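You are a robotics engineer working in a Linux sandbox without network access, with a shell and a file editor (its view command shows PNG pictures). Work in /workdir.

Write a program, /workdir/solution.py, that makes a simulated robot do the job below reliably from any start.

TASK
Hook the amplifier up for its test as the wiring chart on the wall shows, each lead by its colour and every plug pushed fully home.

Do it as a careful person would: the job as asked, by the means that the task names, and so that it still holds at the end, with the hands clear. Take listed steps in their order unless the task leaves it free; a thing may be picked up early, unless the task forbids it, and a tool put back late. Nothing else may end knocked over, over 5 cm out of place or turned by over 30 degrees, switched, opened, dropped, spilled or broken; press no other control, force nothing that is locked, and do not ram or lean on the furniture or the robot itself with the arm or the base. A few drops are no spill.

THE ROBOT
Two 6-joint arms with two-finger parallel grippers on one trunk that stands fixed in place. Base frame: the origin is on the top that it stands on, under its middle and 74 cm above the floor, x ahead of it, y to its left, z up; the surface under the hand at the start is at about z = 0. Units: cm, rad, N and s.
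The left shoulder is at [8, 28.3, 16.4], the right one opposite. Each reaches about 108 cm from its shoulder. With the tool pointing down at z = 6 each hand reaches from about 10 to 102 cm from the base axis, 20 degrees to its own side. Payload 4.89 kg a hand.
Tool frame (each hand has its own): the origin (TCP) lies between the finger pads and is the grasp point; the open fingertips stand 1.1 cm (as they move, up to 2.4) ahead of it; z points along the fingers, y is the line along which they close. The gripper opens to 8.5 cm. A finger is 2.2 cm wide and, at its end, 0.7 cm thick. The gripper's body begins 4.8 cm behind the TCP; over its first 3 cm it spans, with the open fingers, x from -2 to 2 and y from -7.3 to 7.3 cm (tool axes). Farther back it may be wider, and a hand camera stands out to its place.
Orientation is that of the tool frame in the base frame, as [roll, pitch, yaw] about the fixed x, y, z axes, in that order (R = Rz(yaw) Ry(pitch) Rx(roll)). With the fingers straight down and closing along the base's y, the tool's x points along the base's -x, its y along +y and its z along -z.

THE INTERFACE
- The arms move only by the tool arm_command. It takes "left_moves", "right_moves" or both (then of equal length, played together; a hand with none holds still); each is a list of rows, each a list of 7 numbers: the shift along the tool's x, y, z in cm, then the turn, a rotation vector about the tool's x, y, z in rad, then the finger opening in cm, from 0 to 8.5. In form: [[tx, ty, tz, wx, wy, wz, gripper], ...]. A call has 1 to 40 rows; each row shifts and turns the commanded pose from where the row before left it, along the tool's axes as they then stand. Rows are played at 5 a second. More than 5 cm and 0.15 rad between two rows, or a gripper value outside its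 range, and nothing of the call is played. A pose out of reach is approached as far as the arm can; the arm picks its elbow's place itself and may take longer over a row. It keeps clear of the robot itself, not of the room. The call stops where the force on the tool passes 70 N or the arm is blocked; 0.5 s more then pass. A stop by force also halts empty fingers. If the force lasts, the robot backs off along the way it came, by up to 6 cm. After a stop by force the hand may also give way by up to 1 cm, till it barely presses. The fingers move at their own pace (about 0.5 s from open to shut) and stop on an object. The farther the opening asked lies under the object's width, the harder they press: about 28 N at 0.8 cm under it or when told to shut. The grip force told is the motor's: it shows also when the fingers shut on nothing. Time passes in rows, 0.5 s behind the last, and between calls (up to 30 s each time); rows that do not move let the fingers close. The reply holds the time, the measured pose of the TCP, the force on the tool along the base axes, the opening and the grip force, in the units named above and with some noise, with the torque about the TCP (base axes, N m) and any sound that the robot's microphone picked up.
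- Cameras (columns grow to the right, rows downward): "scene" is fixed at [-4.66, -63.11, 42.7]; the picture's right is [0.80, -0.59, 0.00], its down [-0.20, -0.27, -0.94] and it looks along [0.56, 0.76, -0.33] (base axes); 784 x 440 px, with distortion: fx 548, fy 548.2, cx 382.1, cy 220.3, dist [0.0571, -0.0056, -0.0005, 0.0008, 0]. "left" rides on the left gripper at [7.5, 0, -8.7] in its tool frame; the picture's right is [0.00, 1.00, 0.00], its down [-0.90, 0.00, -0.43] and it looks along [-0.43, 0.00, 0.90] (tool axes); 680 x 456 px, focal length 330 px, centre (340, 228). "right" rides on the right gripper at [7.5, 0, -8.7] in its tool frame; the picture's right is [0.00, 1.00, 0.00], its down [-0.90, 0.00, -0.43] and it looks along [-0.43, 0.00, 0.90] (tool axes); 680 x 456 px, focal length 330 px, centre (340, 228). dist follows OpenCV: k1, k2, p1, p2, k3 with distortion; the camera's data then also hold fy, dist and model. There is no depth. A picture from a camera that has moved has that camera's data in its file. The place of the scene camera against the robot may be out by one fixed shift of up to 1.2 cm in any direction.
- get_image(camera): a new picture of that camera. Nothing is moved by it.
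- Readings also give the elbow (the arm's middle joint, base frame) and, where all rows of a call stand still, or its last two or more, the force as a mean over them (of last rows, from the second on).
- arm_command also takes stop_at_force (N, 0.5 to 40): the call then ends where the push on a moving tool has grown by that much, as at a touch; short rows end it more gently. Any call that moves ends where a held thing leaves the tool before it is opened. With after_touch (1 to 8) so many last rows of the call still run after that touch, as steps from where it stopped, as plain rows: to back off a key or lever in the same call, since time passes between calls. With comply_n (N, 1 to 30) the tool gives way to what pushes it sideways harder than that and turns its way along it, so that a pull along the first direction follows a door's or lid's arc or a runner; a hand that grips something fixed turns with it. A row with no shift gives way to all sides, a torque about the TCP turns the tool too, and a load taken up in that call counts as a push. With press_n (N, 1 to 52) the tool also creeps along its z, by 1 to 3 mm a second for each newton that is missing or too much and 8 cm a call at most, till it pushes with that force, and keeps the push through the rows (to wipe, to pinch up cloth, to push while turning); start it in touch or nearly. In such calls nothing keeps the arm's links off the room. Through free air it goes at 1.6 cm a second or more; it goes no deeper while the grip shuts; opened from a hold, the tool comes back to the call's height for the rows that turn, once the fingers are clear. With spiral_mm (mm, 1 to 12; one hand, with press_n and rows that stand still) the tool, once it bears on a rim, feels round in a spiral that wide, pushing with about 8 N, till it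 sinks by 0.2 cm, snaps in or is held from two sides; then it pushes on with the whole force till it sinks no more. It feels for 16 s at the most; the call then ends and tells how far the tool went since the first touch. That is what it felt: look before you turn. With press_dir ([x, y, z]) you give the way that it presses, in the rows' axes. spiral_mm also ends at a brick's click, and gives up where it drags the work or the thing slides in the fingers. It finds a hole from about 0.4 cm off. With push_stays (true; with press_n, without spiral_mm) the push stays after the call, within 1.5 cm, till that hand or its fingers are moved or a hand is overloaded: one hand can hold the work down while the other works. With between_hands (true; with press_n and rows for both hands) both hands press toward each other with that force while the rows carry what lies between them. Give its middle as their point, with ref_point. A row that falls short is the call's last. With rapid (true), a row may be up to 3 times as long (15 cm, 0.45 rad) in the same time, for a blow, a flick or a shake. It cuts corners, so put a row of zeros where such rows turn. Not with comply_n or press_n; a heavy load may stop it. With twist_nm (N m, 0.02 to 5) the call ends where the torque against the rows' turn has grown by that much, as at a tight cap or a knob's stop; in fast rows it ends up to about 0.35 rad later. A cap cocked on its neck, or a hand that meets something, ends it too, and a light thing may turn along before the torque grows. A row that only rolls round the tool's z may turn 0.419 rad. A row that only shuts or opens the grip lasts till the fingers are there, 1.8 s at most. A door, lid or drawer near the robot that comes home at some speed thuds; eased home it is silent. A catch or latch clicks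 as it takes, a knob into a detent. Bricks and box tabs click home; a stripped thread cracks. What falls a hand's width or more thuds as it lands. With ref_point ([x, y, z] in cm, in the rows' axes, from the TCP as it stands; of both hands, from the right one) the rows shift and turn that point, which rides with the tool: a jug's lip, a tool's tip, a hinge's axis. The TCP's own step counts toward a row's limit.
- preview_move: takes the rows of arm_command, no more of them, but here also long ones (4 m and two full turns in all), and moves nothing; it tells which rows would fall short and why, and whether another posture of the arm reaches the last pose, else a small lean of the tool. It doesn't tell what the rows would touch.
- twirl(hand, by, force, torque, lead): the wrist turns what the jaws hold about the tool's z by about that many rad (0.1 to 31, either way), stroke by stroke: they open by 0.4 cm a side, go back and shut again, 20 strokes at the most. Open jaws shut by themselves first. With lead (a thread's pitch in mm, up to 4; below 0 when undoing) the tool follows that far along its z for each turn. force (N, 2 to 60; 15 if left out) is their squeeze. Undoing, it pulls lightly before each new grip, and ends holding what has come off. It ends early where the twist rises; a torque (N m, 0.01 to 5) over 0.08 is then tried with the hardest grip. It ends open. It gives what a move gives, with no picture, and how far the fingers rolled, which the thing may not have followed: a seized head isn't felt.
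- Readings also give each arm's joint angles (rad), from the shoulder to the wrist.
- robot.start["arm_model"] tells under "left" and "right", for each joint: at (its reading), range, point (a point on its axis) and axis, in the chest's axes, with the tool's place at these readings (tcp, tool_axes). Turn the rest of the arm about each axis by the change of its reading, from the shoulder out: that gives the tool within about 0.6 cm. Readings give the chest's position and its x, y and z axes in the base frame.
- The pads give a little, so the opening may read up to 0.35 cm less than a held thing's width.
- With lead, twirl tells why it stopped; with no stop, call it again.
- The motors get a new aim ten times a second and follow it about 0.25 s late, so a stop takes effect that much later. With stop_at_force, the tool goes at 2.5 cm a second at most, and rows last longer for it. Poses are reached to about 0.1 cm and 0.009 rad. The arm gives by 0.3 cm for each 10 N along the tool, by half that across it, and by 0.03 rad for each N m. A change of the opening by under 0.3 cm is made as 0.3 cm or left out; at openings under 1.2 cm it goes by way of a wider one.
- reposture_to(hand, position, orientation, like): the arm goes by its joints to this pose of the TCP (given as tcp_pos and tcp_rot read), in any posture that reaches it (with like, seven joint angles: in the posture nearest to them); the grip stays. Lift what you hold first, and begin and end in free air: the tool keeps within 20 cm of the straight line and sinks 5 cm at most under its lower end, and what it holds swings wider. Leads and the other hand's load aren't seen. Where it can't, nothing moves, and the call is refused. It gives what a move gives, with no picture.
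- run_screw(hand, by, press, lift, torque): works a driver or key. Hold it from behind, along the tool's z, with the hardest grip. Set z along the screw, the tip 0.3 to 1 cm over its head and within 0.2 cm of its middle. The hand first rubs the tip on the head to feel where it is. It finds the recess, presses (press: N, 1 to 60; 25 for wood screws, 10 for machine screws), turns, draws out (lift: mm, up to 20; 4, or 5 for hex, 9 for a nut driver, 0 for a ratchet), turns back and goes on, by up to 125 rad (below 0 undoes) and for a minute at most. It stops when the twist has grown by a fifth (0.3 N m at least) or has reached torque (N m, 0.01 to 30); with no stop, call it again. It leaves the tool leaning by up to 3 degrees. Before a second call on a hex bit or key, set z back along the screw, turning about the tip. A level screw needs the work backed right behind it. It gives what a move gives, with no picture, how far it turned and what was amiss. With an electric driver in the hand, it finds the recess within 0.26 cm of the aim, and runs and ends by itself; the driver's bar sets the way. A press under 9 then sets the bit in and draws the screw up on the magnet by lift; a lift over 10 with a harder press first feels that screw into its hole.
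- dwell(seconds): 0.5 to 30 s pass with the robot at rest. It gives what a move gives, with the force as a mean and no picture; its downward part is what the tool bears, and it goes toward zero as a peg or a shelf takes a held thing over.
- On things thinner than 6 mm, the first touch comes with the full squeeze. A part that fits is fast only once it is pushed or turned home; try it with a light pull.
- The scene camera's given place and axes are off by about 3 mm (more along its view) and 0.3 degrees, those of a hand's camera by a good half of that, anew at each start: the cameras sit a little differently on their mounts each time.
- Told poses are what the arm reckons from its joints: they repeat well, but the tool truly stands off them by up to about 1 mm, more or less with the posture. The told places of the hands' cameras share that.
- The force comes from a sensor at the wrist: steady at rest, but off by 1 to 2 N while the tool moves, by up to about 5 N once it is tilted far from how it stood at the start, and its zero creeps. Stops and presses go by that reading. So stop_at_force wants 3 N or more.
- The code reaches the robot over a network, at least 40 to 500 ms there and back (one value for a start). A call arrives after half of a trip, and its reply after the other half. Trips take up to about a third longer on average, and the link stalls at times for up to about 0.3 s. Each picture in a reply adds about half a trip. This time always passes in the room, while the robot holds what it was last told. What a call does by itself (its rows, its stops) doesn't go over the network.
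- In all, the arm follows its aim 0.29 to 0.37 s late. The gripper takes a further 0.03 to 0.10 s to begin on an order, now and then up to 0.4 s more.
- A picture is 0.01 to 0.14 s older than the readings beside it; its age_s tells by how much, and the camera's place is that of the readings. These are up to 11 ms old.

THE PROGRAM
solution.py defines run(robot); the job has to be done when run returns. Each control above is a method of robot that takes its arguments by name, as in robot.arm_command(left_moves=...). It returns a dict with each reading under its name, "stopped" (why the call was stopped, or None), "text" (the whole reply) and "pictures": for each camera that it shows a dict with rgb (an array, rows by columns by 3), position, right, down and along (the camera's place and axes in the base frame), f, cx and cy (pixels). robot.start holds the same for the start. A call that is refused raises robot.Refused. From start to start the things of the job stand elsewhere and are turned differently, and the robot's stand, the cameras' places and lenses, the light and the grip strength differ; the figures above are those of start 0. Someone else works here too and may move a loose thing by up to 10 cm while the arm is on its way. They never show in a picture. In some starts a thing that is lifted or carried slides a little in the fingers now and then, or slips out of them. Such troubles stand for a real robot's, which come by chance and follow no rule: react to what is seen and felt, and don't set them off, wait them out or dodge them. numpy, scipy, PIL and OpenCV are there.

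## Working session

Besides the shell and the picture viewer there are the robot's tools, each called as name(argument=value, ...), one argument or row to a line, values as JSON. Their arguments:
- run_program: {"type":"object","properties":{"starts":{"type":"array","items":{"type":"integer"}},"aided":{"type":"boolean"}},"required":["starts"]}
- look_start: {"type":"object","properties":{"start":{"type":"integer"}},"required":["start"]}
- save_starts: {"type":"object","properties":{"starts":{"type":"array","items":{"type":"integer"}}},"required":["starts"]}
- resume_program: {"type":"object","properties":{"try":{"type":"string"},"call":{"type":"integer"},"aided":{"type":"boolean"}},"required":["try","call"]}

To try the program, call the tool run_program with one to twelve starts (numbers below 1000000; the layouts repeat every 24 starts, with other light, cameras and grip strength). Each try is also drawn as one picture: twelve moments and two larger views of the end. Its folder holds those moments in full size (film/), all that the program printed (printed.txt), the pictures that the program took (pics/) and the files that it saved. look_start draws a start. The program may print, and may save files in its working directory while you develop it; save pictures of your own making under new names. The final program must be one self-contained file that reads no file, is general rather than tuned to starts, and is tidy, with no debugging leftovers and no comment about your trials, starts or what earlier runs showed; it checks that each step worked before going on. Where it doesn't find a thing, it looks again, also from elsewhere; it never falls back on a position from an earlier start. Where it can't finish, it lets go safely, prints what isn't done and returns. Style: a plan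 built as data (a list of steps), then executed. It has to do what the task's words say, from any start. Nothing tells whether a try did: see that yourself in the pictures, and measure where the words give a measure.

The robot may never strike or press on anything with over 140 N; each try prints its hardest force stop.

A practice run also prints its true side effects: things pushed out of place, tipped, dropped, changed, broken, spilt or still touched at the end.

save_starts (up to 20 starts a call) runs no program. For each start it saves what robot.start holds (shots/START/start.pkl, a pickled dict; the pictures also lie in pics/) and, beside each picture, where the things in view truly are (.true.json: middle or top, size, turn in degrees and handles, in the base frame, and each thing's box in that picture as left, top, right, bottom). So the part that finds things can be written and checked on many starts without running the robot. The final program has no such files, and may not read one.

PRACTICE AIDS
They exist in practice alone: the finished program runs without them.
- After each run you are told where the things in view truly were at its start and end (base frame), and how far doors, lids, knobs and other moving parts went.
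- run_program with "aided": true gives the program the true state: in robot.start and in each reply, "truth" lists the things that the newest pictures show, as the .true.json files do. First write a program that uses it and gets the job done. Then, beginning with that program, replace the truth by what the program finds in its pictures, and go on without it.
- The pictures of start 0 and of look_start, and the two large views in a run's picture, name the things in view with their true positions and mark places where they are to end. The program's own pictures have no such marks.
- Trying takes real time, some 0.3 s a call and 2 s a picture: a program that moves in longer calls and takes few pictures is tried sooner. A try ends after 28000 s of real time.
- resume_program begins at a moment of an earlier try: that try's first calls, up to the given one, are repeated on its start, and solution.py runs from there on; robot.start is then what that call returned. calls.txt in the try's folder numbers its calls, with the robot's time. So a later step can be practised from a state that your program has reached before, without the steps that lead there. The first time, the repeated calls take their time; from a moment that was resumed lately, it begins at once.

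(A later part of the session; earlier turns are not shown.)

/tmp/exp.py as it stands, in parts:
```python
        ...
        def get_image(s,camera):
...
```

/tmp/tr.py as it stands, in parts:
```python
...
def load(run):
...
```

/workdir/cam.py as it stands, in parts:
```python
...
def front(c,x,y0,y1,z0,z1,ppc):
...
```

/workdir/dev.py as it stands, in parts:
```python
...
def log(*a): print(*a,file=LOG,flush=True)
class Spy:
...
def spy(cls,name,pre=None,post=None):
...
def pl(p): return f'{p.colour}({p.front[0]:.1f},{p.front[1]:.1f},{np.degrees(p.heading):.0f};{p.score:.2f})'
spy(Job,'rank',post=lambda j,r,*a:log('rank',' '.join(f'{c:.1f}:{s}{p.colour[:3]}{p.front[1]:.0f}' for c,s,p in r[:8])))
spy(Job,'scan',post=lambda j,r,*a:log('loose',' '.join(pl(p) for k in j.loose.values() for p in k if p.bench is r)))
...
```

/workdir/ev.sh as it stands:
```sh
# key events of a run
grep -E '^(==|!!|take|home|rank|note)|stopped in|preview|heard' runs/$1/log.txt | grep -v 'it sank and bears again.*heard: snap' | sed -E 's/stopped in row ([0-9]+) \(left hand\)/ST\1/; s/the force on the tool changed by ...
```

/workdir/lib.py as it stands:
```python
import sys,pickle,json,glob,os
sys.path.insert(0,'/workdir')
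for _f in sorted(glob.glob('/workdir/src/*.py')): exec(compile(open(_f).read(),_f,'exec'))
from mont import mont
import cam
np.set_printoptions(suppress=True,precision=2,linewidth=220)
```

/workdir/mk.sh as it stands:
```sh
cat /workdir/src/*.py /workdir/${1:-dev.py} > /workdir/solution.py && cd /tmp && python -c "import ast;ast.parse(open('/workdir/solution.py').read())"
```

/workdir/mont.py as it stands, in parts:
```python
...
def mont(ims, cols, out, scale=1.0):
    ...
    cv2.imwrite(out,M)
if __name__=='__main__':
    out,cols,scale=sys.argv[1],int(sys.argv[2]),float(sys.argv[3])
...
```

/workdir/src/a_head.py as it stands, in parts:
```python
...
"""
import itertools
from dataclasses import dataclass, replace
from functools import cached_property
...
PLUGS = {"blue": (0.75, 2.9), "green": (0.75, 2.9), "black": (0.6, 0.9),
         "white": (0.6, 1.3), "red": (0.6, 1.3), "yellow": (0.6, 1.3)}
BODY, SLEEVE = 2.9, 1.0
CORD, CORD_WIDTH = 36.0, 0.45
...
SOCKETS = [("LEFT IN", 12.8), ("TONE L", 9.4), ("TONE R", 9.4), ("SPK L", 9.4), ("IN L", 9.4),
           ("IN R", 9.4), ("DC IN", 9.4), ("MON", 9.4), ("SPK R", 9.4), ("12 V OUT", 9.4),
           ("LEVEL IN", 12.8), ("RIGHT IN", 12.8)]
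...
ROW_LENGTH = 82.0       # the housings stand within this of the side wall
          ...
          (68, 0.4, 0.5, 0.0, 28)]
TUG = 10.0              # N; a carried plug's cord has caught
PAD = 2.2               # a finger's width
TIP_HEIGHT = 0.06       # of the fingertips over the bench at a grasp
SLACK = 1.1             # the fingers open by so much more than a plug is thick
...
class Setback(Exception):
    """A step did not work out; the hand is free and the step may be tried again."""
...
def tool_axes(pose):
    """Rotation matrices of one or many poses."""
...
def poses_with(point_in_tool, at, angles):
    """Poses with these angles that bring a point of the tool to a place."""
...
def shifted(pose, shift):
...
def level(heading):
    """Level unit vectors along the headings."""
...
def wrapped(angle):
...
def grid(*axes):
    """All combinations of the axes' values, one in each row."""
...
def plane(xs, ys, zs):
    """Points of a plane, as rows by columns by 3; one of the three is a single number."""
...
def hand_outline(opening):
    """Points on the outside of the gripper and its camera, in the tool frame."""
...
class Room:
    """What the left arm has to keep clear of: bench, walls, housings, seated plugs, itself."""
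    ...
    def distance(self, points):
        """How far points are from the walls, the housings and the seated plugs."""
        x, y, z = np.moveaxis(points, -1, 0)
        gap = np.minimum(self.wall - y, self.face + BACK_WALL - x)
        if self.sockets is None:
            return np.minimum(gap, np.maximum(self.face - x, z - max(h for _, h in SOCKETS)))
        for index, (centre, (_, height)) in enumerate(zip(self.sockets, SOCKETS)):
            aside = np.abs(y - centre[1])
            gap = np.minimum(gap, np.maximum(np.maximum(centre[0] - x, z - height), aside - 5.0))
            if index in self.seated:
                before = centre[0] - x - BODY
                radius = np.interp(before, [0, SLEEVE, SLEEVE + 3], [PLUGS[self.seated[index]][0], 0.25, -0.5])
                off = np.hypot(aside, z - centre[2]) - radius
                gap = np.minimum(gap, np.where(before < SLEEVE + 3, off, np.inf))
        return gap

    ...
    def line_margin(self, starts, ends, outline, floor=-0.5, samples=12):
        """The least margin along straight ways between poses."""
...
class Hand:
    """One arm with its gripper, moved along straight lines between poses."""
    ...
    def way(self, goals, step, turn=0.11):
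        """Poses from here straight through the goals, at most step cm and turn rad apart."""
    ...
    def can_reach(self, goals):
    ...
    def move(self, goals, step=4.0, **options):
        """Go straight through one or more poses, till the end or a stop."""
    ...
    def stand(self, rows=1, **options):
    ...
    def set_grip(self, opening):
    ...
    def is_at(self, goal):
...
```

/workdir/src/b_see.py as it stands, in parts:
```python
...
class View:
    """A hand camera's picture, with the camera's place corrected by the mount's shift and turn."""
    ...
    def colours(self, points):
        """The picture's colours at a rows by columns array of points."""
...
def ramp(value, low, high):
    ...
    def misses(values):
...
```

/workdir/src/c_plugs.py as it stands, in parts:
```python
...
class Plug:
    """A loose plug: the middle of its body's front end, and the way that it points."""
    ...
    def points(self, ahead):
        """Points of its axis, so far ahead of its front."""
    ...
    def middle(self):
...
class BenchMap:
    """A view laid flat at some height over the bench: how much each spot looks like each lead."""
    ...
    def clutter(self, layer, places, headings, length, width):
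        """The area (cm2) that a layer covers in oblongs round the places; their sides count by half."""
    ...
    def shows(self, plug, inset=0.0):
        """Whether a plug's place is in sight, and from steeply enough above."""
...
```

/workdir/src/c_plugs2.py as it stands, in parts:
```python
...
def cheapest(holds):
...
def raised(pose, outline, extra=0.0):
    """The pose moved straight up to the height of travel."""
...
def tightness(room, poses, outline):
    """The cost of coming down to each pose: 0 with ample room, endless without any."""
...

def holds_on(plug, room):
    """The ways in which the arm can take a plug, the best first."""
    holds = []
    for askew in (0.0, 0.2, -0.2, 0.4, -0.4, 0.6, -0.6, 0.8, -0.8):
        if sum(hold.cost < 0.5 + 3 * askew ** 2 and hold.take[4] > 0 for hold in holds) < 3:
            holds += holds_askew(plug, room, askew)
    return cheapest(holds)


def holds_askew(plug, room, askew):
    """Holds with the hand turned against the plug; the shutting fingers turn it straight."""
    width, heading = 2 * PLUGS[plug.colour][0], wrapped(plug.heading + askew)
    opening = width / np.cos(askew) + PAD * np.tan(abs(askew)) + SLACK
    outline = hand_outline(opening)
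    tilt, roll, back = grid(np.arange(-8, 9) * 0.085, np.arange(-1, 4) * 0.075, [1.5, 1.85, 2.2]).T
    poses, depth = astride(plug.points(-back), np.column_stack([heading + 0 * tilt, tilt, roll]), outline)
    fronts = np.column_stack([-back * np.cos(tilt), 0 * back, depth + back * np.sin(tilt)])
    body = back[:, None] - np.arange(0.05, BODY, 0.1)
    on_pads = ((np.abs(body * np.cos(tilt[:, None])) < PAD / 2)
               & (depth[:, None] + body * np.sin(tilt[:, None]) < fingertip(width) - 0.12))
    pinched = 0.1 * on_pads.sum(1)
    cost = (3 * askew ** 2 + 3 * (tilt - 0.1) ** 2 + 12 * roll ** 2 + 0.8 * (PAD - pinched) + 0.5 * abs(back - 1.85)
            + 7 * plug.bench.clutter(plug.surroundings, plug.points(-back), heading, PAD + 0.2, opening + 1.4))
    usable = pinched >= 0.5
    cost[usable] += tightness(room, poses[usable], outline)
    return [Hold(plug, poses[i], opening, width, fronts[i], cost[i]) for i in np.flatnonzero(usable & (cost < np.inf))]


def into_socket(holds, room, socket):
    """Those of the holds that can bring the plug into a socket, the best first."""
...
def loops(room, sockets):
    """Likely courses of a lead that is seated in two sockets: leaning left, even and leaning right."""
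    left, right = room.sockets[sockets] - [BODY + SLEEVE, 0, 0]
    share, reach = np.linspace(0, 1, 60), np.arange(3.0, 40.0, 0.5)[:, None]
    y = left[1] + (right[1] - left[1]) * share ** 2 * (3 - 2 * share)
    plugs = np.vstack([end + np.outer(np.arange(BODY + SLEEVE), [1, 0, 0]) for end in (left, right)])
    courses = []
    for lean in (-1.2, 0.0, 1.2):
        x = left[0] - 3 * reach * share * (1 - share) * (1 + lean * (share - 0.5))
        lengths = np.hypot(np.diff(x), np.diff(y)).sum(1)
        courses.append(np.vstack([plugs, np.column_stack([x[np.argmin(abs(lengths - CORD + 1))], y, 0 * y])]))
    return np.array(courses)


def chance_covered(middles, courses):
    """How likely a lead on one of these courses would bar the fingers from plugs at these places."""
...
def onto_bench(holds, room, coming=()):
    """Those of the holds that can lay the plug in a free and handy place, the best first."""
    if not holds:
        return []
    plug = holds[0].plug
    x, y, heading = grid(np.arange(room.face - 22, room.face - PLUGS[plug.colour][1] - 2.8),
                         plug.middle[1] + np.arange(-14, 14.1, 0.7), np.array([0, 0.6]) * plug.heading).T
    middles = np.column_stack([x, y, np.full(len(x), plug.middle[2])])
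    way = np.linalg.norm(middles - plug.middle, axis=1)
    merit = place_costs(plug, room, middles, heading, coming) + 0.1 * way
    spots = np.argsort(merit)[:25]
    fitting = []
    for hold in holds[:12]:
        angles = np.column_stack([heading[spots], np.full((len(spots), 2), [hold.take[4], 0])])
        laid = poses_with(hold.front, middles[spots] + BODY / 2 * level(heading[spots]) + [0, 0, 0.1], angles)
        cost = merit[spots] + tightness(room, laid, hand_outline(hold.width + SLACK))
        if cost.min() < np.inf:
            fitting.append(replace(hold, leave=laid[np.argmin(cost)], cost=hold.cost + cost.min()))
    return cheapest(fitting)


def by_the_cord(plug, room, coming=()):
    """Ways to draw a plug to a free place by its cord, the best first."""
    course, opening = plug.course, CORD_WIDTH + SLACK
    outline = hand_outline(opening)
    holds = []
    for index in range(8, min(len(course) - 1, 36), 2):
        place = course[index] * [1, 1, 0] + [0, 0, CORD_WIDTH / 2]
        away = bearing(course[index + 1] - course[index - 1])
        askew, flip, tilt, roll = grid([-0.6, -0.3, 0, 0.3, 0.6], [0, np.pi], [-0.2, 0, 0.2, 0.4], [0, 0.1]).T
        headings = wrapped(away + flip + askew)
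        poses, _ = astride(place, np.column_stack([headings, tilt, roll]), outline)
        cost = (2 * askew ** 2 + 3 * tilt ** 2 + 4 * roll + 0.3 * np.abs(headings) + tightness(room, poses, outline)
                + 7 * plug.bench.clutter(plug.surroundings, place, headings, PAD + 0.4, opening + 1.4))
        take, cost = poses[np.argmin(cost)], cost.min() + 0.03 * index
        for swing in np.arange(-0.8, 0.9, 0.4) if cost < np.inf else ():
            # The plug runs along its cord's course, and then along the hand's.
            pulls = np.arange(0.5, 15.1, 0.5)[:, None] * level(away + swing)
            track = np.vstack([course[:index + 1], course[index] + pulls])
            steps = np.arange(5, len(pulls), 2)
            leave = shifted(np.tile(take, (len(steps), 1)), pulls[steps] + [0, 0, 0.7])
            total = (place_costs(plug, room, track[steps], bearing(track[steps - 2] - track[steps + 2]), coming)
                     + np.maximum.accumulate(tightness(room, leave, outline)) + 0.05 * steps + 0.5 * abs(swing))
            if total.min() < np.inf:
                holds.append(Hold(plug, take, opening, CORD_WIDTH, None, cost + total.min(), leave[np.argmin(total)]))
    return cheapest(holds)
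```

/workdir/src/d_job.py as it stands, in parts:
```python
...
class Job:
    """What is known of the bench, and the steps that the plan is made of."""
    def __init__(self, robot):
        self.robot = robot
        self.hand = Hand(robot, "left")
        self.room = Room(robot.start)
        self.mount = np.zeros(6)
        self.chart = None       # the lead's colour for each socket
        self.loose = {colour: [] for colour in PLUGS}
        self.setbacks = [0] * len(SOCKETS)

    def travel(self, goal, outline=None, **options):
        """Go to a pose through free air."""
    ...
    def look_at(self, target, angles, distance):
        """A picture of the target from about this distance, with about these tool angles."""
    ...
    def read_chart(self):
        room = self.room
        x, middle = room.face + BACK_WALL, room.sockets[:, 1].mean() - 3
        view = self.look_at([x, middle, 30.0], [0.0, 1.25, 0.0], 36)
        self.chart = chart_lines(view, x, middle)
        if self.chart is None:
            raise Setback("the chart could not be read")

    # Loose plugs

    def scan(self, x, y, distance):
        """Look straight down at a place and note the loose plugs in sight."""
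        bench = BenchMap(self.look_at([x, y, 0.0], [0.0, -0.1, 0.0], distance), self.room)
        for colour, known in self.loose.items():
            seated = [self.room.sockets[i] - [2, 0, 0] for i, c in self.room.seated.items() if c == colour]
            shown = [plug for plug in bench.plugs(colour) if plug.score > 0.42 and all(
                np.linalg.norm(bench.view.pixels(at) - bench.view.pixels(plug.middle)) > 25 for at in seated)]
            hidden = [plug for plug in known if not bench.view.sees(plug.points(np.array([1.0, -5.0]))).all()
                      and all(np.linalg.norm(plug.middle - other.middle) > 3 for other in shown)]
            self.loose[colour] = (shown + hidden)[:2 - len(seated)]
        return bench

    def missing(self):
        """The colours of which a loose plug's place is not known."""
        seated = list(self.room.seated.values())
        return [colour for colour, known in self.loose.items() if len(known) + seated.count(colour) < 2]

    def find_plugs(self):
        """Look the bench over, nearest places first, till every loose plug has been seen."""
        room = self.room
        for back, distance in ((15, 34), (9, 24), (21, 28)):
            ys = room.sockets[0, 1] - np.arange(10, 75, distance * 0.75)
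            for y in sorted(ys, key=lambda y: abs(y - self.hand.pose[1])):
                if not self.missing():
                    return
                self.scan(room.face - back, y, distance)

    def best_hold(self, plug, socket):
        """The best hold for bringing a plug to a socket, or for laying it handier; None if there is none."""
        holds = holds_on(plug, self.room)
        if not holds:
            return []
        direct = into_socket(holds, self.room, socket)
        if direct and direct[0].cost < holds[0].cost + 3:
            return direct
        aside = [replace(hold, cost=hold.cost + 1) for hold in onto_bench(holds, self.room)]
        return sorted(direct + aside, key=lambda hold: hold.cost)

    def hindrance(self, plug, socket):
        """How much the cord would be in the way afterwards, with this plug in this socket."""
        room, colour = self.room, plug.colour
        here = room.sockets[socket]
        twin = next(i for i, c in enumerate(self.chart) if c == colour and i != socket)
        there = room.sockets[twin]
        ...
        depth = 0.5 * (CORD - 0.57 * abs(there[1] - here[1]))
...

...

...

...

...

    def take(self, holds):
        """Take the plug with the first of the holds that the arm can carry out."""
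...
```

```bash
cd /workdir; python - <<'EOF'
s=open('/workdir/src/d_job.py').read()
head=s[:s.index("    # Loose plugs")]
head=head.replace('''        self.loose = {colour: [] for colour in PLUGS}
        self.setbacks = [0] * len(SOCKETS)
''','''        self.order = []         # in which the leads are connected
        self.loose = []         # the loose plugs as last seen
        self.home = set()       # the sockets whose plugs are fully home
        self.misses = []        # where the fingers have failed to take hold
''')
tail='''    # Loose plugs

    def sockets_of(self, colour):
        return [socket for socket, wanted in enumerate(self.chart) if wanted == colour]

    def free_sockets(self, colour):
        return [socket for socket in self.sockets_of(colour) if socket not in self.room.seated]

    def plugs_of(self, colour):
        return [plug for plug in self.loose if plug.colour == colour]

    def scan(self, place, distance, least):
        """Look down at a place and note which loose plugs lie there now."""
        room = self.room
        bench = BenchMap(self.look_at([*place[:2], 0.0], [0.0, -0.1, 0.0], distance), room)
        pixels, loose = bench.view.pixels, []
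        for colour in filter(self.free_sockets, PLUGS):
            seated = [pixels(room.sockets[i] - [2, 0, 0]) for i, c in room.seated.items() if c == colour]
            shown = [plug for plug in bench.plugs(colour) if plug.score > least and bench.shows(plug)
                     and all(np.linalg.norm(at - pixels(plug.middle)) > 25 for at in seated)]
            elsewhere = [plug for plug in self.plugs_of(colour) if not bench.shows(plug, 1.0)
                         and all(np.linalg.norm(plug.middle - other.middle) > 2.5 for other in shown)]
            loose += sorted(shown + elsewhere, key=lambda plug: plug.score < CLEARLY)[:2 - len(seated)]
        self.loose = loose
        return bench

    def search(self, colours):
        """Look the bench over, the nearest places first, till these leads' loose plugs are all known."""
        room = self.room
        for back, distance, least in SEARCH:
            ys = room.sockets[0, 1] - np.arange(0.25 * distance, ROW_LENGTH - 0.25 * distance, 0.8 * distance)
            for y in sorted(ys, key=lambda y: abs(y - self.hand.pose[1])):
                if all(len(self.plugs_of(colour)) >= len(self.free_sockets(colour)) for colour in colours):
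                    return
                self.scan([room.face - back, y], distance, least)

    def close_look(self, plug):
        """The plug as it lies now, seen from right above."""
        for _ in range(4):
            bench = self.scan(plug.points(-BODY - 1.5), 26, min(CLEARLY, plug.score - 0.08))
            self.search([plug.colour])
            if not self.plugs_of(plug.colour):
                break
            was = plug.middle
            plug = min(self.plugs_of(plug.colour), key=lambda other: np.linalg.norm(other.middle - was))
            if plug.bench is bench and np.linalg.norm(plug.middle - was) < 3.5:
                return plug
        raise Setback(f"a {plug.colour} plug was not found")

    def choose_order(self):
        """Order the leads so that few plugs are under other leads when their turn comes."""
        self.search(PLUGS)
        harm = Counter()
        for first, then in itertools.permutations(PLUGS, 2):
            courses = loops(self.room, self.sockets_of(first))
            harm[first, then] += sum(chance_covered(plug.middle, courses) for plug in self.plugs_of(then))
            for plug in self.plugs_of(first):
                under = plug.bench.clutter(plug.bench.likeness[then], plug.points(-1.8), plug.heading, 4.0, 4.0)
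                harm[first, then] += min(1.2, 2 * under)
        self.order = min(itertools.permutations(PLUGS),
                         key=lambda order: sum(harm[pair] for pair in itertools.combinations(order, 2)))

    def next_pair(self, colour):
        """The plug to be connected next and its socket: the first one is to open the lead's bend."""
        self.search([colour])
        plugs, sockets = self.plugs_of(colour), self.free_sockets(colour)
        if not plugs:
            raise Setback(f"a {colour} plug was not found")
        plugs.sort(key=lambda plug: -plug.middle[1])
        ys = self.room.sockets[sockets, 1]
        if len(plugs) == 1:
            return plugs[0], sockets[np.argmin(abs(ys - plugs[0].middle[1]))]
        spread = [ys[0] - plugs[1].middle[1], plugs[0].middle[1] - ys[1]]
        side = np.argmin(spread) if min(spread) > 8 else np.argmax(spread)
        return plugs[side], sockets[side]

    # Handling

    def rise(self, outline=None, extra=0.0, **options):
        outline = hand_outline(self.hand.opening) if outline is None else outline
        return self.hand.move(raised(self.hand.pose, outline, extra), 2.0, **options)

    def is_holding(self, hold):
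        return -0.3 < self.hand.opening - hold.width < 0.15

    def with_misses(self, holds):
        """The holds, with those put back that are like one that has failed."""
        return cheapest(replace(hold, cost=hold.cost + 2.5 * sum(np.linalg.norm(hold.take[:2] - miss) < 1.5
                                                                 for miss in self.misses)) for hold in holds)

    @contextmanager
    def taken(self, holds):
        """Take hold in the first way that the arm can manage; let go and rise afterwards."""
        hand = self.hand
        self.misses.append(holds[0].take[:2])
        for hold in holds[:6]:
            above = raised(hold.take, hand_outline(hold.opening))
            if hand.can_reach([above, hold.take]):
                break
        else:
            raise Setback("the plug is out of reach")
        hand.grip = hold.opening
        self.travel(above)
        try:
            hand.move(hold.take, 0.5, stop_at_force=8)
            if hand.pose[2] > hold.take[2] + 0.3:
                raise Setback("something is in the fingers' way")
            if np.abs(hand.pose - hold.take)[:3].max() > 0.08:
                hand.move(hold.take)
            hand.set_grip(0.0)
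            if not self.is_holding(hold):
                raise Setback("the fingers did not shut on the plug alone")
            self.misses.pop()
            yield hold
        finally:
            hand.set_grip(hold.width + SLACK)
            self.rise()

    def carry(self, hold, goal):
        """Lift the plug and bring it down to a pose; where its cord catches, go by a higher way."""
        hand, outline = self.hand, hold.outline()
        for extra, tug in CARRYING:
            try:
                self.rise(outline, extra, stop_at_force=tug)
                self.travel(raised(goal, outline, extra), outline, stop_at_force=tug)
                hand.move(goal, 1.0, stop_at_force=tug)
            except Setback:
                hand.nudge(1.5 * hand.force / max(np.linalg.norm(hand.force), 3.0))
            if not self.is_holding(hold):
                raise Setback("the plug slipped out of the fingers")
            if hand.is_at(goal):
                return
        raise Setback("the lead is caught")

    def free_pin(self, hold):
        """Draw the held plug back if its pin lies under something."""
        plug, pin = hold.plug, PLUGS[hold.plug.colour][1]
        if plug.bench.clutter(plug.surroundings, plug.points(pin / 2), plug.heading, pin + 0.4, 1.4) > 0.15:
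            back = shifted(self.hand.pose, [0, 0, 0.2] - (pin + 0.8) * level(plug.heading))
            if self.room.line_margin(self.hand.pose, back, hold.outline())[0] > 0:
                self.hand.move(back, 0.5, stop_at_force=6)

    def put_back(self, hold):
        """Lay the held plug down where it came from, or failing that as near the bench as it gets."""
        with suppress(Setback):
            if self.is_holding(hold):
                self.carry(hold, shifted(hold.take, [0, 0, 0.2]))

    def move_aside(self, holds):
        """Bring a plug to another place on the bench."""
        with self.taken(holds) as hold:
            if hold.front is None:
                self.hand.move([shifted(hold.take, [0, 0, 0.7]), hold.leave], 0.5, stop_at_force=8)
            else:
                self.free_pin(hold)
                self.carry(hold, hold.leave)
        self.loose.remove(hold.plug)

    def enter(self, hold):
        """Bring the pin's tip into the socket, feeling for the hole if it meets the rim."""
        hand, pin = self.hand, PLUGS[hold.plug.colour][1]
        hand.move(shifted(hold.leave, [-pin - 0.3, 0, 0]))
        for _ in range(5):
            hand.nudge([0.15, 0, 0])
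            if hand.force[0] < -8:
                break
        if hold.leave[0] - hand.pose[0] > pin - 0.2:
            hand.stand(5, press_n=8, spiral_mm=7, press_dir=tool_axes(hand.pose)[0].tolist())
        if hold.leave[0] - hand.pose[0] > pin - 0.2:
            hand.move(shifted(hand.pose, [-1.5, 0, 0]), 0.5)
            raise Setback("the pin did not find the hole")

    def push(self, end, most):
        """Push straight ahead, up to an x of the hand or a force; tell whether the plug snapped in."""
        hand = self.hand
        for _ in range(40):
            snapped = "snap" in hand.nudge([0.2, 0, 0])["text"]
            if snapped or hand.pose[0] > end or hand.force[0] < -most:
                break
        if snapped:
            hand.nudge([0.15, 0, 0])
        hand.nudge([0.02 * min(hand.force[0], 0), 0, 0])
        return snapped

    def insert(self, holds, socket):
        with self.taken(holds) as hold:
            self.loose.remove(hold.plug)
            try:
                self.free_pin(hold)
                self.carry(hold, shifted(hold.leave, [-PLUGS[hold.plug.colour][1] - 0.7, 0, 0]))
                self.enter(hold)
            except Setback:
                self.put_back(hold)
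                raise
            self.room.seated[socket] = hold.plug.colour
            if self.push(hold.leave[0] + 0.6, 36):
                self.home.add(socket)

    def press(self, socket):
        """Push a plug that stands in its socket home, with the fingers' edges behind its body."""
        hand, room = self.hand, self.room
        if socket in self.home or socket not in room.seated:
            return
        radius, pin = PLUGS[room.seated[socket]]
        others = copy.copy(room)
        others.seated = {index: colour for index, colour in room.seated.items() if index != socket}
        outline = hand_outline(2 * radius + SLACK)
        rolls = np.arange(0, 0.62, 0.06)
        homes = poses_with([-BODY - PAD / 2, 0, 1.4], room.sockets[socket], grid([0], [0], rolls))
        behind = shifted(homes, [-pin, 0, 0])
        best = np.argmin(tightness(others, homes, outline) + tightness(others, behind, outline) + rolls)
        hand.grip = 2 * radius + SLACK
        self.travel(raised(behind[best], outline))
        try:
            hand.move(behind[best], 0.5, stop_at_force=6)
            if not hand.is_at(behind[best]):
                raise Setback("something is in the fingers' way")
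            hand.set_grip(0.85)
            if self.push(homes[best, 0] + 0.6, 48):
                self.home.add(socket)
        finally:
            hand.set_grip(2 * radius + SLACK)
            self.rise()

    # Leads

    def coming(self, colour):
        """The courses of the leads that are to be seated before this one."""
        before = self.order[:self.order.index(colour)]
        return [loops(self.room, self.sockets_of(other)) for other in filter(self.free_sockets, before)]

    def clear_way(self, colour):
        """Lay aside the loose plugs over which this lead would come to lie."""
        self.loose = []
        self.search(PLUGS)
        courses = loops(self.room, self.sockets_of(colour))
        for plug in [plug for plug in self.loose if plug.colour != colour]:
            if chance_covered(plug.middle, courses) > 0.5:
                with suppress(Setback):
                    plug = self.close_look(plug)
                    holds = onto_bench(holds_on(plug, self.room), self.room, self.coming(plug.colour) + [courses])
                    if holds and holds[0].cost < 7:
                        self.move_aside(holds)

    def connect(self, colour):
        """Bring a loose plug of a lead into its socket, first to a handier place if need be."""
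        room = self.room
        for moves in range(4):
            plug, socket = self.next_pair(colour)
            plug = self.close_look(plug)
            holds = self.with_misses(holds_on(plug, room))
            direct = into_socket(holds, room, socket)
            cost = direct[0].cost - moves if direct else np.inf
            aside = []
            if cost > HANDY:
                aside = cheapest(onto_bench(holds, room) + self.with_misses(by_the_cord(plug, room)))
            if aside and aside[0].cost < cost + 1:
                self.move_aside(aside)
            elif direct:
                self.insert(direct, socket)
                return self.press(socket)
            else:
                break
        raise Setback(f"a {colour} plug is out of reach")
'''
open('/workdir/src/d_job.py','w').write(head+tail)
s=open('/workdir/src/a_head.py').read()
s=s.replace("import itertools\n","import copy\nimport itertools\nfrom collections import Counter\nfrom contextlib import contextmanager, suppress\n")
s=s.replace("TUG = 10.0              # N; a carried plug's cord has caught\n",'''# Rounds of looking for plugs: how far before the housings, from how far, and the least score.
CLEARLY = 0.42
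SEARCH = [(12, 34, CLEARLY), (21, 28, CLEARLY), (6, 22, 0.33), (12, 27, 0.2)]
# Tries at carrying a plug: how much higher than usual, and the tug (N) at which to stop.
CARRYING = [(0.0, 9.0), (7.0, 11.0), (2.0, 13.0)]
HANDY = 3.0             # a hold that costs no more is taken without looking for other ways
''')
open('/workdir/src/a_head.py','w').write(s)
d=open('/workdir/dev.py').read()
d=d[:d.index("spy(Job,'rank'")]+'''spy(Job,'scan',post=lambda j,r,*a:log('loose',' '.join(pl(p) for p in j.loose if p.bench is r)))
spy(Job,'connect',pre=lambda j,c:log(f'== connect {c} after call {j.robot.n}'))
spy(Job,'clear_way',pre=lambda j,c:log(f'== clear_way {c} after call {j.robot.n}'))
def hd(h): return f'{pl(h.plug)} cost {h.cost:.1f} clut {h.plug.bench.clutter(h.plug.surroundings,h.plug.points(-1.85),h.plug.heading,2.4,3.7):.2f} ang {np.degrees(h.take[3:]).round()} at {h.take[:2].round(1)} to {h.leave[:2].round(1)}'
spy(Job,'insert',pre=lambda j,h,s:log('take insert',s,f'[{j.robot.n}]',hd(h[0])))
spy(Job,'move_aside',pre=lambda j,h:log('take','drag' if h[0].front is None else 'aside',f'[{j.robot.n}]',hd(h[0])))
spy(Job,'press',pre=lambda j,s:s in j.home or log('note press',s))
spy(Job,'choose_order',post=lambda j,r:log('note order',j.order))
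spy(Job,'survey',post=lambda j,r:log('survey',j.room.wall,j.room.sockets[[0,-1]].ravel(),j.mount))
_nudge=Hand.nudge; PROF=[]
def nudge(self,*a,**k):
    r=_nudge(self,*a,**k); PROF.append((self.pose[0],self.force[0],'snap' in r['text'],self.pose[4])); return r
Hand.nudge=nudge
def _en(j,h): PROF.clear(); j.robot.get_image(camera='left')
spy(Job,'enter',pre=_en)
def _pu(j,r,end,most):
    log('prof',list(j.room.seated.values())[-1],' '.join(f'{x-end+0.6:.2f}:{-f:.0f}'+'*'*s for x,f,s,t in PROF),'tilt %.2f %.2f'%(PROF[0][3],max(p[3] for p in PROF)-min(p[3] for p in PROF))); PROF.clear()
spy(Job,'push',post=_pu)

def run(robot):
    r=Spy(robot); job=Job(r); t=time.time()
    try:
        for f in (job.park,job.find_bench,job.survey,job.read_chart,job.choose_order): f()
        for colour in job.order:
            job.clear_way(colour)
            for _ in range(6):
                if job.free_sockets(colour):
                    with suppress(Setback): job.connect(colour)
        for w in (12,27,42,57,72): job.look_at([job.room.face-3,job.room.wall-w,4],[0,-0.12,0],24)
        for w in (20,60): job.look_at([job.room.face-12,job.room.wall-w,0],[0,-0.1,0],36)
    except Exception: print(traceback.format_exc()[-700:])
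    print('seated',len(job.room.seated),'home',len(job.home),'real %.0f'%(time.time()-t))
    pickle.dump(dict(log=r.pics,mount=job.mount,sockets=job.room.sockets,face=job.room.face,wall=job.room.wall),open('run.pkl','wb'))
'''
open('/workdir/dev.py','w').write(d)
EOF
cat > /tmp/pl.py <<'EOF'
exec(open("/workdir/lib.py").read())
import time,collections
st=pickle.load(open('shots/0/start.pkl','rb'))
E=collections.defaultdict(list); FP=collections.defaultdict(list)
for f in sorted(glob.glob('runs/*/data.pkl')):
    d=pickle.load(open(f,'rb')); room=Room(st); room.face=d['face']; room.wall=d['wall']
    T={}
    for p,t in d['log']:
        for o in t or []:
            if o['name'].endswith('plug'): T[(o['name'],tuple(o['centre']))]=o
    for pic,_ in d['log'][-6:]:
        view=View(pic,d['mount']); t0=time.time(); m=BenchMap(view,room)
        for c in PLUGS:
            P=[p for p in m.plugs(c) if m.shows(p)]; pin=PLUGS[c][1]; used=set()
            for o in T.values():
                if o['name']!=c+' plug': continue
                h=np.radians(o['yaw']-90); fr=np.array(o['centre'])+level(h)*((3.9+pin)/2-pin)
                tp=Plug(c,fr,h,1,m)
                if not m.shows(tp,0.5): 
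                    used|={i for i,p in enumerate(P) if np.linalg.norm(p.front-fr)<2}; continue
                k=[i for i,p in enumerate(P) if np.linalg.norm(p.middle-tp.middle)<1.5]
                if not k: print('miss',f,c,fr,view.eye); continue
                p=P[k[0]]; used.add(k[0]); e=p.front-fr
                r=[e@level(h),e@level(h+np.pi/2),np.degrees(wrapped(p.heading-h)),p.score,m.clutter(p.surroundings,p.points(-1.85),p.heading,2.4,3.7),len(p.course)]
                E[c].append(r)
                if abs(r[0])>0.4 or abs(r[1])>0.3 or abs(r[2])>8 or r[3]<0.5 or r[4]>0.1: print('off',f,c,np.array(r),fr,view.eye)
            FP[c]+=[] if c=='green' else [(round(float(p.score),2),f[5:-9],p.front.round(1)) for i,p in enumerate(P) if i not in used]
print(time.time()-t0)
for c in E:
    e=np.array(E[c]); print(c,len(e),'mean',e.mean(0),'sd',e.std(0),'min score',e[:,3].min(),'FP',sorted(FP[c],key=lambda x:-x[0])[:4])
EOF
python /tmp/pl.py
```

```text
off runs/007_start0/data.pkl blue [-0.09 -0.18 -1.15  0.73  0.42  7.  ] [33.8  33.19  0.8 ] [35.76 20.53 25.72]
off runs/007_start0/data.pkl blue [-0.09 -0.11 -0.43  0.78  0.36  7.  ] [33.8  33.19  0.8 ] [35.73 31.5  25.67]
off runs/008_start13/data.pkl red [-0.16  0.09 -0.55  0.81  0.19 11.  ] [30.59 23.96  0.6 ] [30.43 17.39 25.52]
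off runs/008_start13/data.pkl red [-0.25  0.08 -0.73  0.79  0.79 10.  ] [30.59 23.96  0.6 ] [30.43 30.46 25.43]
off runs/008_start19/data.pkl yellow [-0.13  0.32 -1.    0.7   0.   27.  ] [ 43.27 -14.61   0.6 ] [35.76 -0.11 25.59]
off runs/008_start3/data.pkl blue [-0.25 -0.    0.    0.79  0.25  8.  ] [33.3  28.91  0.8 ] [35.54 21.08 25.34]
off runs/008_start3/data.pkl blue [-0.16  0.05  0.    0.81  0.4   8.  ] [33.3  28.91  0.8 ] [35.49 32.04 25.35]
off runs/008_start8/data.pkl yellow [ 0.05 -0.05 -0.15  0.73  0.13  7.  ] [ 34.38 -15.37   0.6 ] [ 36.05 -17.1   25.56]
0.22043991088867188
green 6 mean [-0.05 -0.12  0.06  0.83  0.   23.67] sd [0.03 0.03 0.55 0.03 0.01 1.37] min score 0.767060805784554 FP []
yellow 17 mean [-0.14  0.07 -0.21  0.76  0.01 16.65] sd [0.1  0.13 0.38 0.05 0.03 8.07] min score 0.668137370587375 FP []
red 35 mean [-0.09  0.05 -0.09  0.79  0.03 18.69] sd [0.12 0.11 0.51 0.03 0.13 5.55] min score 0.7031982954164914 FP []
black 40 mean [-0.08  0.02 -0.05  0.78  0.   22.68] sd [0.14 0.11 0.9  0.02 0.   3.82] min score 0.7280269040982318 FP []
blue 36 mean [-0.04  0.02 -0.28  0.83  0.04 18.94] sd [0.16 0.11 0.55 0.03 0.11 7.7 ] min score 0.731781241004458 FP []
white 22 mean [-0.08  0.    0.22  0.83  0.03 19.59] sd [0.1  0.09 0.61 0.02 0.01 5.91] min score 0.7664937320745279 FP []
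```

```bash
cd /workdir; cat > /tmp/t2.py <<'EOF'
exec(open("/workdir/lib.py").read())
import time
def load(run):
    d=pickle.load(open(f'/workdir/runs/{run}/run.pkl','rb'))
    st=pickle.load(open(f'/workdir/shots/{int(run.split("start")[1])%24}/start.pkl','rb'))
    room=Room(st); room.face,room.wall,room.sockets=d['face'],d['wall'],d['sockets']
    return d,room
CH=['blue','white','red','blue','white','red','black','yellow','green','black','yellow','green']
def flat(b):
    pts=plane(b.corner[0]+np.arange(b.seen.shape[0])*b.STEP,b.corner[1]+np.arange(b.seen.shape[1])*b.STEP,b.height)
    return np.clip(b.view.colours(pts)*b.seen[...,None],0,255).astype(np.uint8)[...,::-1].copy()
def px(b,q): return tuple(((q[:2]-b.corner)/b.STEP)[::-1].astype(int))
if __name__=='__main__':
  d,room=load('009_start0'); ims=[]
  for c,col,seated in ((455,'red',[0,3,4,5,6,8,9,10,11]),(29,'blue',[]),(133,'yellow',[6,8,9,10]),(29,'red',[])):
    room.seated={i:CH[i] for i in seated}
    n,pic,_=[e for e in d['log'] if e[0]<=c][-1]
    b=BenchMap(View(pic,d['mount']),room); im=flat(b)
    for p in b.plugs(col):
        if p.score<0.42: continue
        t=time.time(); H=holds_on(p,room); t1=time.time(); D=into_socket(H,room,CH.index(col)); t2=time.time(); O=onto_bench(H,room,[loops(room,[6,9])] if not seated else []); t3=time.time(); C=by_the_cord(p,room); t4=time.time()
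        print(c,p.front,p.score,[(round(x[0].cost,1),x[0].take,x[0].leave[:3]) if x else None for x in (D,O,C)],np.diff([t,t1,t2,t3,t4]))
        if C: cv2.arrowedLine(im,px(b,C[0].take),px(b,C[0].leave),(255,0,255),1)
        if O: cv2.arrowedLine(im,px(b,O[0].take),px(b,O[0].leave),(255,255,0),1)
    if not seated:
        for q in loops(room,[6,9]).reshape(-1,3): cv2.circle(im,px(b,q),1,(255,255,255),-1)
    ims.append(im[::-1,::-1].copy())
  mont(ims,2,'v/t.png',0.9)
EOF
python /tmp/t2.py
```

```text
455 [44.31 15.3   0.6 ] 0.7302669999828212 [(np.float64(1.5), array([41.95, 15.91,  2.81, -0.18,  0.26, -0.07]), array([44.99, 34.16,  6.18])), (np.float64(2.1), array([41.95, 15.91,  2.81, -0.18,  0.26, -0.07]), array([41.43,  9.27,  2.92])), (np.float64(7.8), array([36.97, 16.59,  2.51, -0.72,  0.  ,  0.  ]), array([34.  , 16.96,  3.21]))] [0.23 0.36 0.32 0.13]
455 [47.47 18.16  0.6 ] 0.7285716349352277 [(np.float64(1.3), array([45.25, 17.97,  2.77,  0.01,  0.17,  0.07]), array([45.2 , 34.16,  6.13])), (np.float64(1.6), array([45.25, 17.97,  2.77,  0.01,  0.17,  0.07]), array([39.63, 19.54,  2.87])), (np.float64(2.4), array([42.04, 17.91,  2.51, -0.08,  0.  ,  0.  ]), array([35.34, 22.28,  3.21]))] [0.16 0.24 0.26 0.4 ]
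29 [33.71 28.21  0.75] 0.8099987130702135 [(np.float64(1.0), array([31.51, 28.08,  2.76, -0.01,  0.17,  0.07]), array([45.24, 46.64,  5.75])), (np.float64(0.1), array([31.7 , 28.23,  2.55, -0.01,  0.09,  0.  ]), array([32.85, 28.23,  2.65])), (np.float64(3.1), array([28.26, 28.21,  2.51,  0.08,  0.  ,  0.  ]), array([24.42, 23.59,  3.21]))] [0.04 0.35 0.25 0.22]
29 [33.73 33.02  0.75] 0.7656748848747754 [(np.float64(5.3), array([31.35, 32.7 ,  2.83,  0.  ,  0.09,  0.15]), array([45.06, 46.6 ,  5.82])), (np.float64(1.6), array([32.23, 33.02,  2.27, -0.6 ,  0.  ,  0.  ]), array([35.36, 32.32,  2.37])), (np.float64(8.4), array([28.78, 33.02,  2.68,  0.  , -0.2 ,  0.  ]), array([24.6 , 28.71,  3.38]))] [0.24 0.34 0.22 0.22]
133 [ 43.69 -12.6    0.6 ] 0.7565168606215135 [(np.float64(4.8), array([ 41.32, -12.29,   2.7 ,  -0.2 ,   0.09,   0.07]), array([45.02,  8.15,  6.06])), (np.float64(5.1), array([ 41.32, -12.29,   2.7 ,  -0.2 ,   0.09,   0.07]), array([ 38.48, -10.91,   2.81])), (np.float64(1.0), array([ 38.34, -11.53,   2.51,  -0.21,   0.  ,   0.  ]), array([ 33.45, -10.5 ,   3.21]))] [0.29 0.42 0.24 0.17]
133 [ 47.34 -13.96   0.6 ] 0.5892932657422568 [(np.float64(4.3), array([ 44.53, -13.59,   2.85,  -0.2 ,   0.43,  -0.07]), array([44.53,  8.15,  6.21])), (np.float64(4.8), array([ 44.53, -13.59,   2.85,  -0.2 ,   0.43,  -0.07]), array([ 40.99, -16.76,   2.95])), (np.float64(1.5), array([ 38.94, -14.5 ,   2.51,   0.28,   0.  ,   0.  ]), array([ 30.29, -16.99,   3.21]))] [0.29 0.06 0.23 0.36]
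29 [39.22 10.81  0.6 ] 0.7872590979029154 [(np.float64(0.3), array([37.21,  9.92,  2.63,  0.42,  0.17,  0.  ]), array([45.22, 34.16,  5.99])), (np.float64(0.5), array([37.37,  9.99,  2.57,  0.42,  0.09,  0.  ]), array([41.84,  9.52,  2.67])), (np.float64(0.8), array([34.23,  8.62,  2.51,  0.38,  0.  ,  0.  ]), array([31.44,  7.51,  3.21]))] [0.04 0.31 0.26 0.47]
29 [41.18  6.44  0.6 ] 0.7780001854767838 [(np.float64(0.4), array([39.17,  5.55,  2.63,  0.42,  0.17,  0.  ]), array([45.22, 34.16,  5.99])), (np.float64(0.1), array([39.33,  5.62,  2.57,  0.42,  0.09,  0.  ]), array([38.84,  5.85,  2.67])), (np.float64(0.8), array([36.2 ,  4.22,  2.51,  0.45,  0.  ,  0.  ]), array([33.5 ,  2.91,  3.21]))] [0.04 0.26 0.24 0.49]
```

View /workdir/v/t.png

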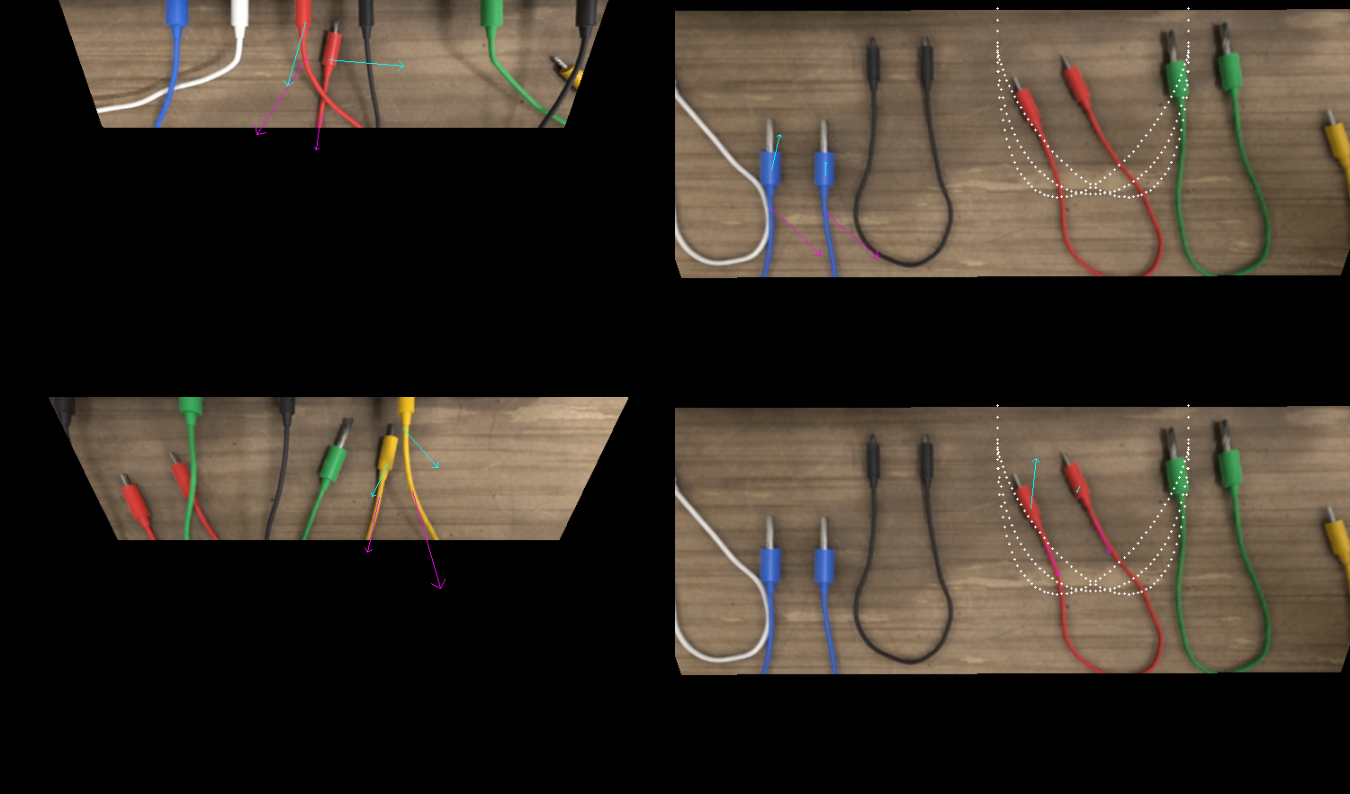

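```bash
cd /workdir; python - <<'EOF'
s=open('/workdir/src/a_head.py').read()
s=s.replace('''                radius = np.interp(before, [0, SLEEVE, SLEEVE + 3], [PLUGS[self.seated[index]][0], 0.25, -0.5])
                off = np.hypot(aside, z - centre[2]) - radius
''','''                radius = np.interp(before, [0, SLEEVE, SLEEVE + 3], [PLUGS[self.seated[index]][0], 0.25, -0.2])
                off = np.hypot(aside, np.maximum(z - centre[2], 0)) - radius
''')
open('/workdir/src/a_head.py','w').write(s)
s=open('/workdir/src/c_plugs2.py').read()
s=s.replace("abs(lengths - CORD + 1)","abs(lengths - CORD)")
s=s.replace("coming) + 0.1 * way\n","coming) + 0.1 * way + 2 * (way < 2)\n")
s=s.replace('''    cost = (3 * askew ** 2 + 3 * (tilt - 0.1) ** 2 + 12 * roll ** 2 + 0.8 * (PAD - pinched) + 0.5 * abs(back - 1.85)
            + 7 * plug.bench.clutter(plug.surroundings, plug.points(-back), heading, PAD + 0.2, opening + 1.4))
''','''    cost = (3 * askew ** 2 + 3 * (tilt - 0.1) ** 2 + 12 * roll ** 2 + 0.8 * (PAD - pinched) + 0.5 * abs(back - 1.85)
            + in_the_way(plug, room, plug.points(-back), heading, opening))
''')
s=s.replace('''                + 7 * plug.bench.clutter(plug.surroundings, place, headings, PAD + 0.4, opening + 1.4))''','''                + in_the_way(plug, room, place, headings, opening))''')
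s=s.replace('''def holds_on(plug, room):''','''def in_the_way(plug, room, places, headings, opening):
    """The cost of what else the fingers would meet; near the housings cords hang high, where they are wider."""
    near, wide = (plug.bench.clutter(plug.surroundings, places, headings, PAD + 0.3, opening + fingers)
                  for fingers in (1.4, 3.0))
    return 7 * near + 2 * (wide - near) * ramp(places[..., 0], room.face - 12, room.face - 8)


def holds_on(plug, room):''')
open('/workdir/src/c_plugs2.py','w').write(s)
EOF
python /tmp/t2.py | cut -c1-330 | head -3; sh mk.sh; sed -i 's/(==|!!|take|home|rank|note)|stopped in|preview|heard/(==|!!|take|home|note|prof)|stopped in|preview/' ev.sh
```

```text
455 [44.31 15.3   0.6 ] 0.7302669999828212 [None, None, (np.float64(7.8), array([38.95, 16.29,  2.51,  0.44,  0.  ,  0.  ]), array([34.96, 22.04,  3.21]))] [0.46 0.   0.   0.16]
455 [47.47 18.16  0.6 ] 0.7285716349352277 [(np.float64(3.3), array([44.75, 18.23,  2.65, -0.19,  0.26,  0.  ]), array([44.69, 34.16,  6.01])), (np.float64(4.0), array([44.75, 18.23,  2.65, -0.19,  0.26,  0.  ]), array([38.12, 20.24,  2.75])), (np.float64(5.9), array([42.04, 17.91,  2.51, -0.08,  0.  ,  0.  ]), array([35.34, 22.
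29 [33.71 28.21  0.75] 0.8099987130702135 [(np.float64(1.0), array([31.51, 28.08,  2.76, -0.01,  0.17,  0.07]), array([45.24, 46.64,  5.75])), (np.float64(0.2), array([31.7 , 28.23,  2.55, -0.01,  0.09,  0.  ]), array([33.85, 28.23,  2.65])), (np.float64(3.1), array([28.26, 28.21,  2.51,  0.08,  0.  ,  0.  ]), array([24.42, 23.5
```

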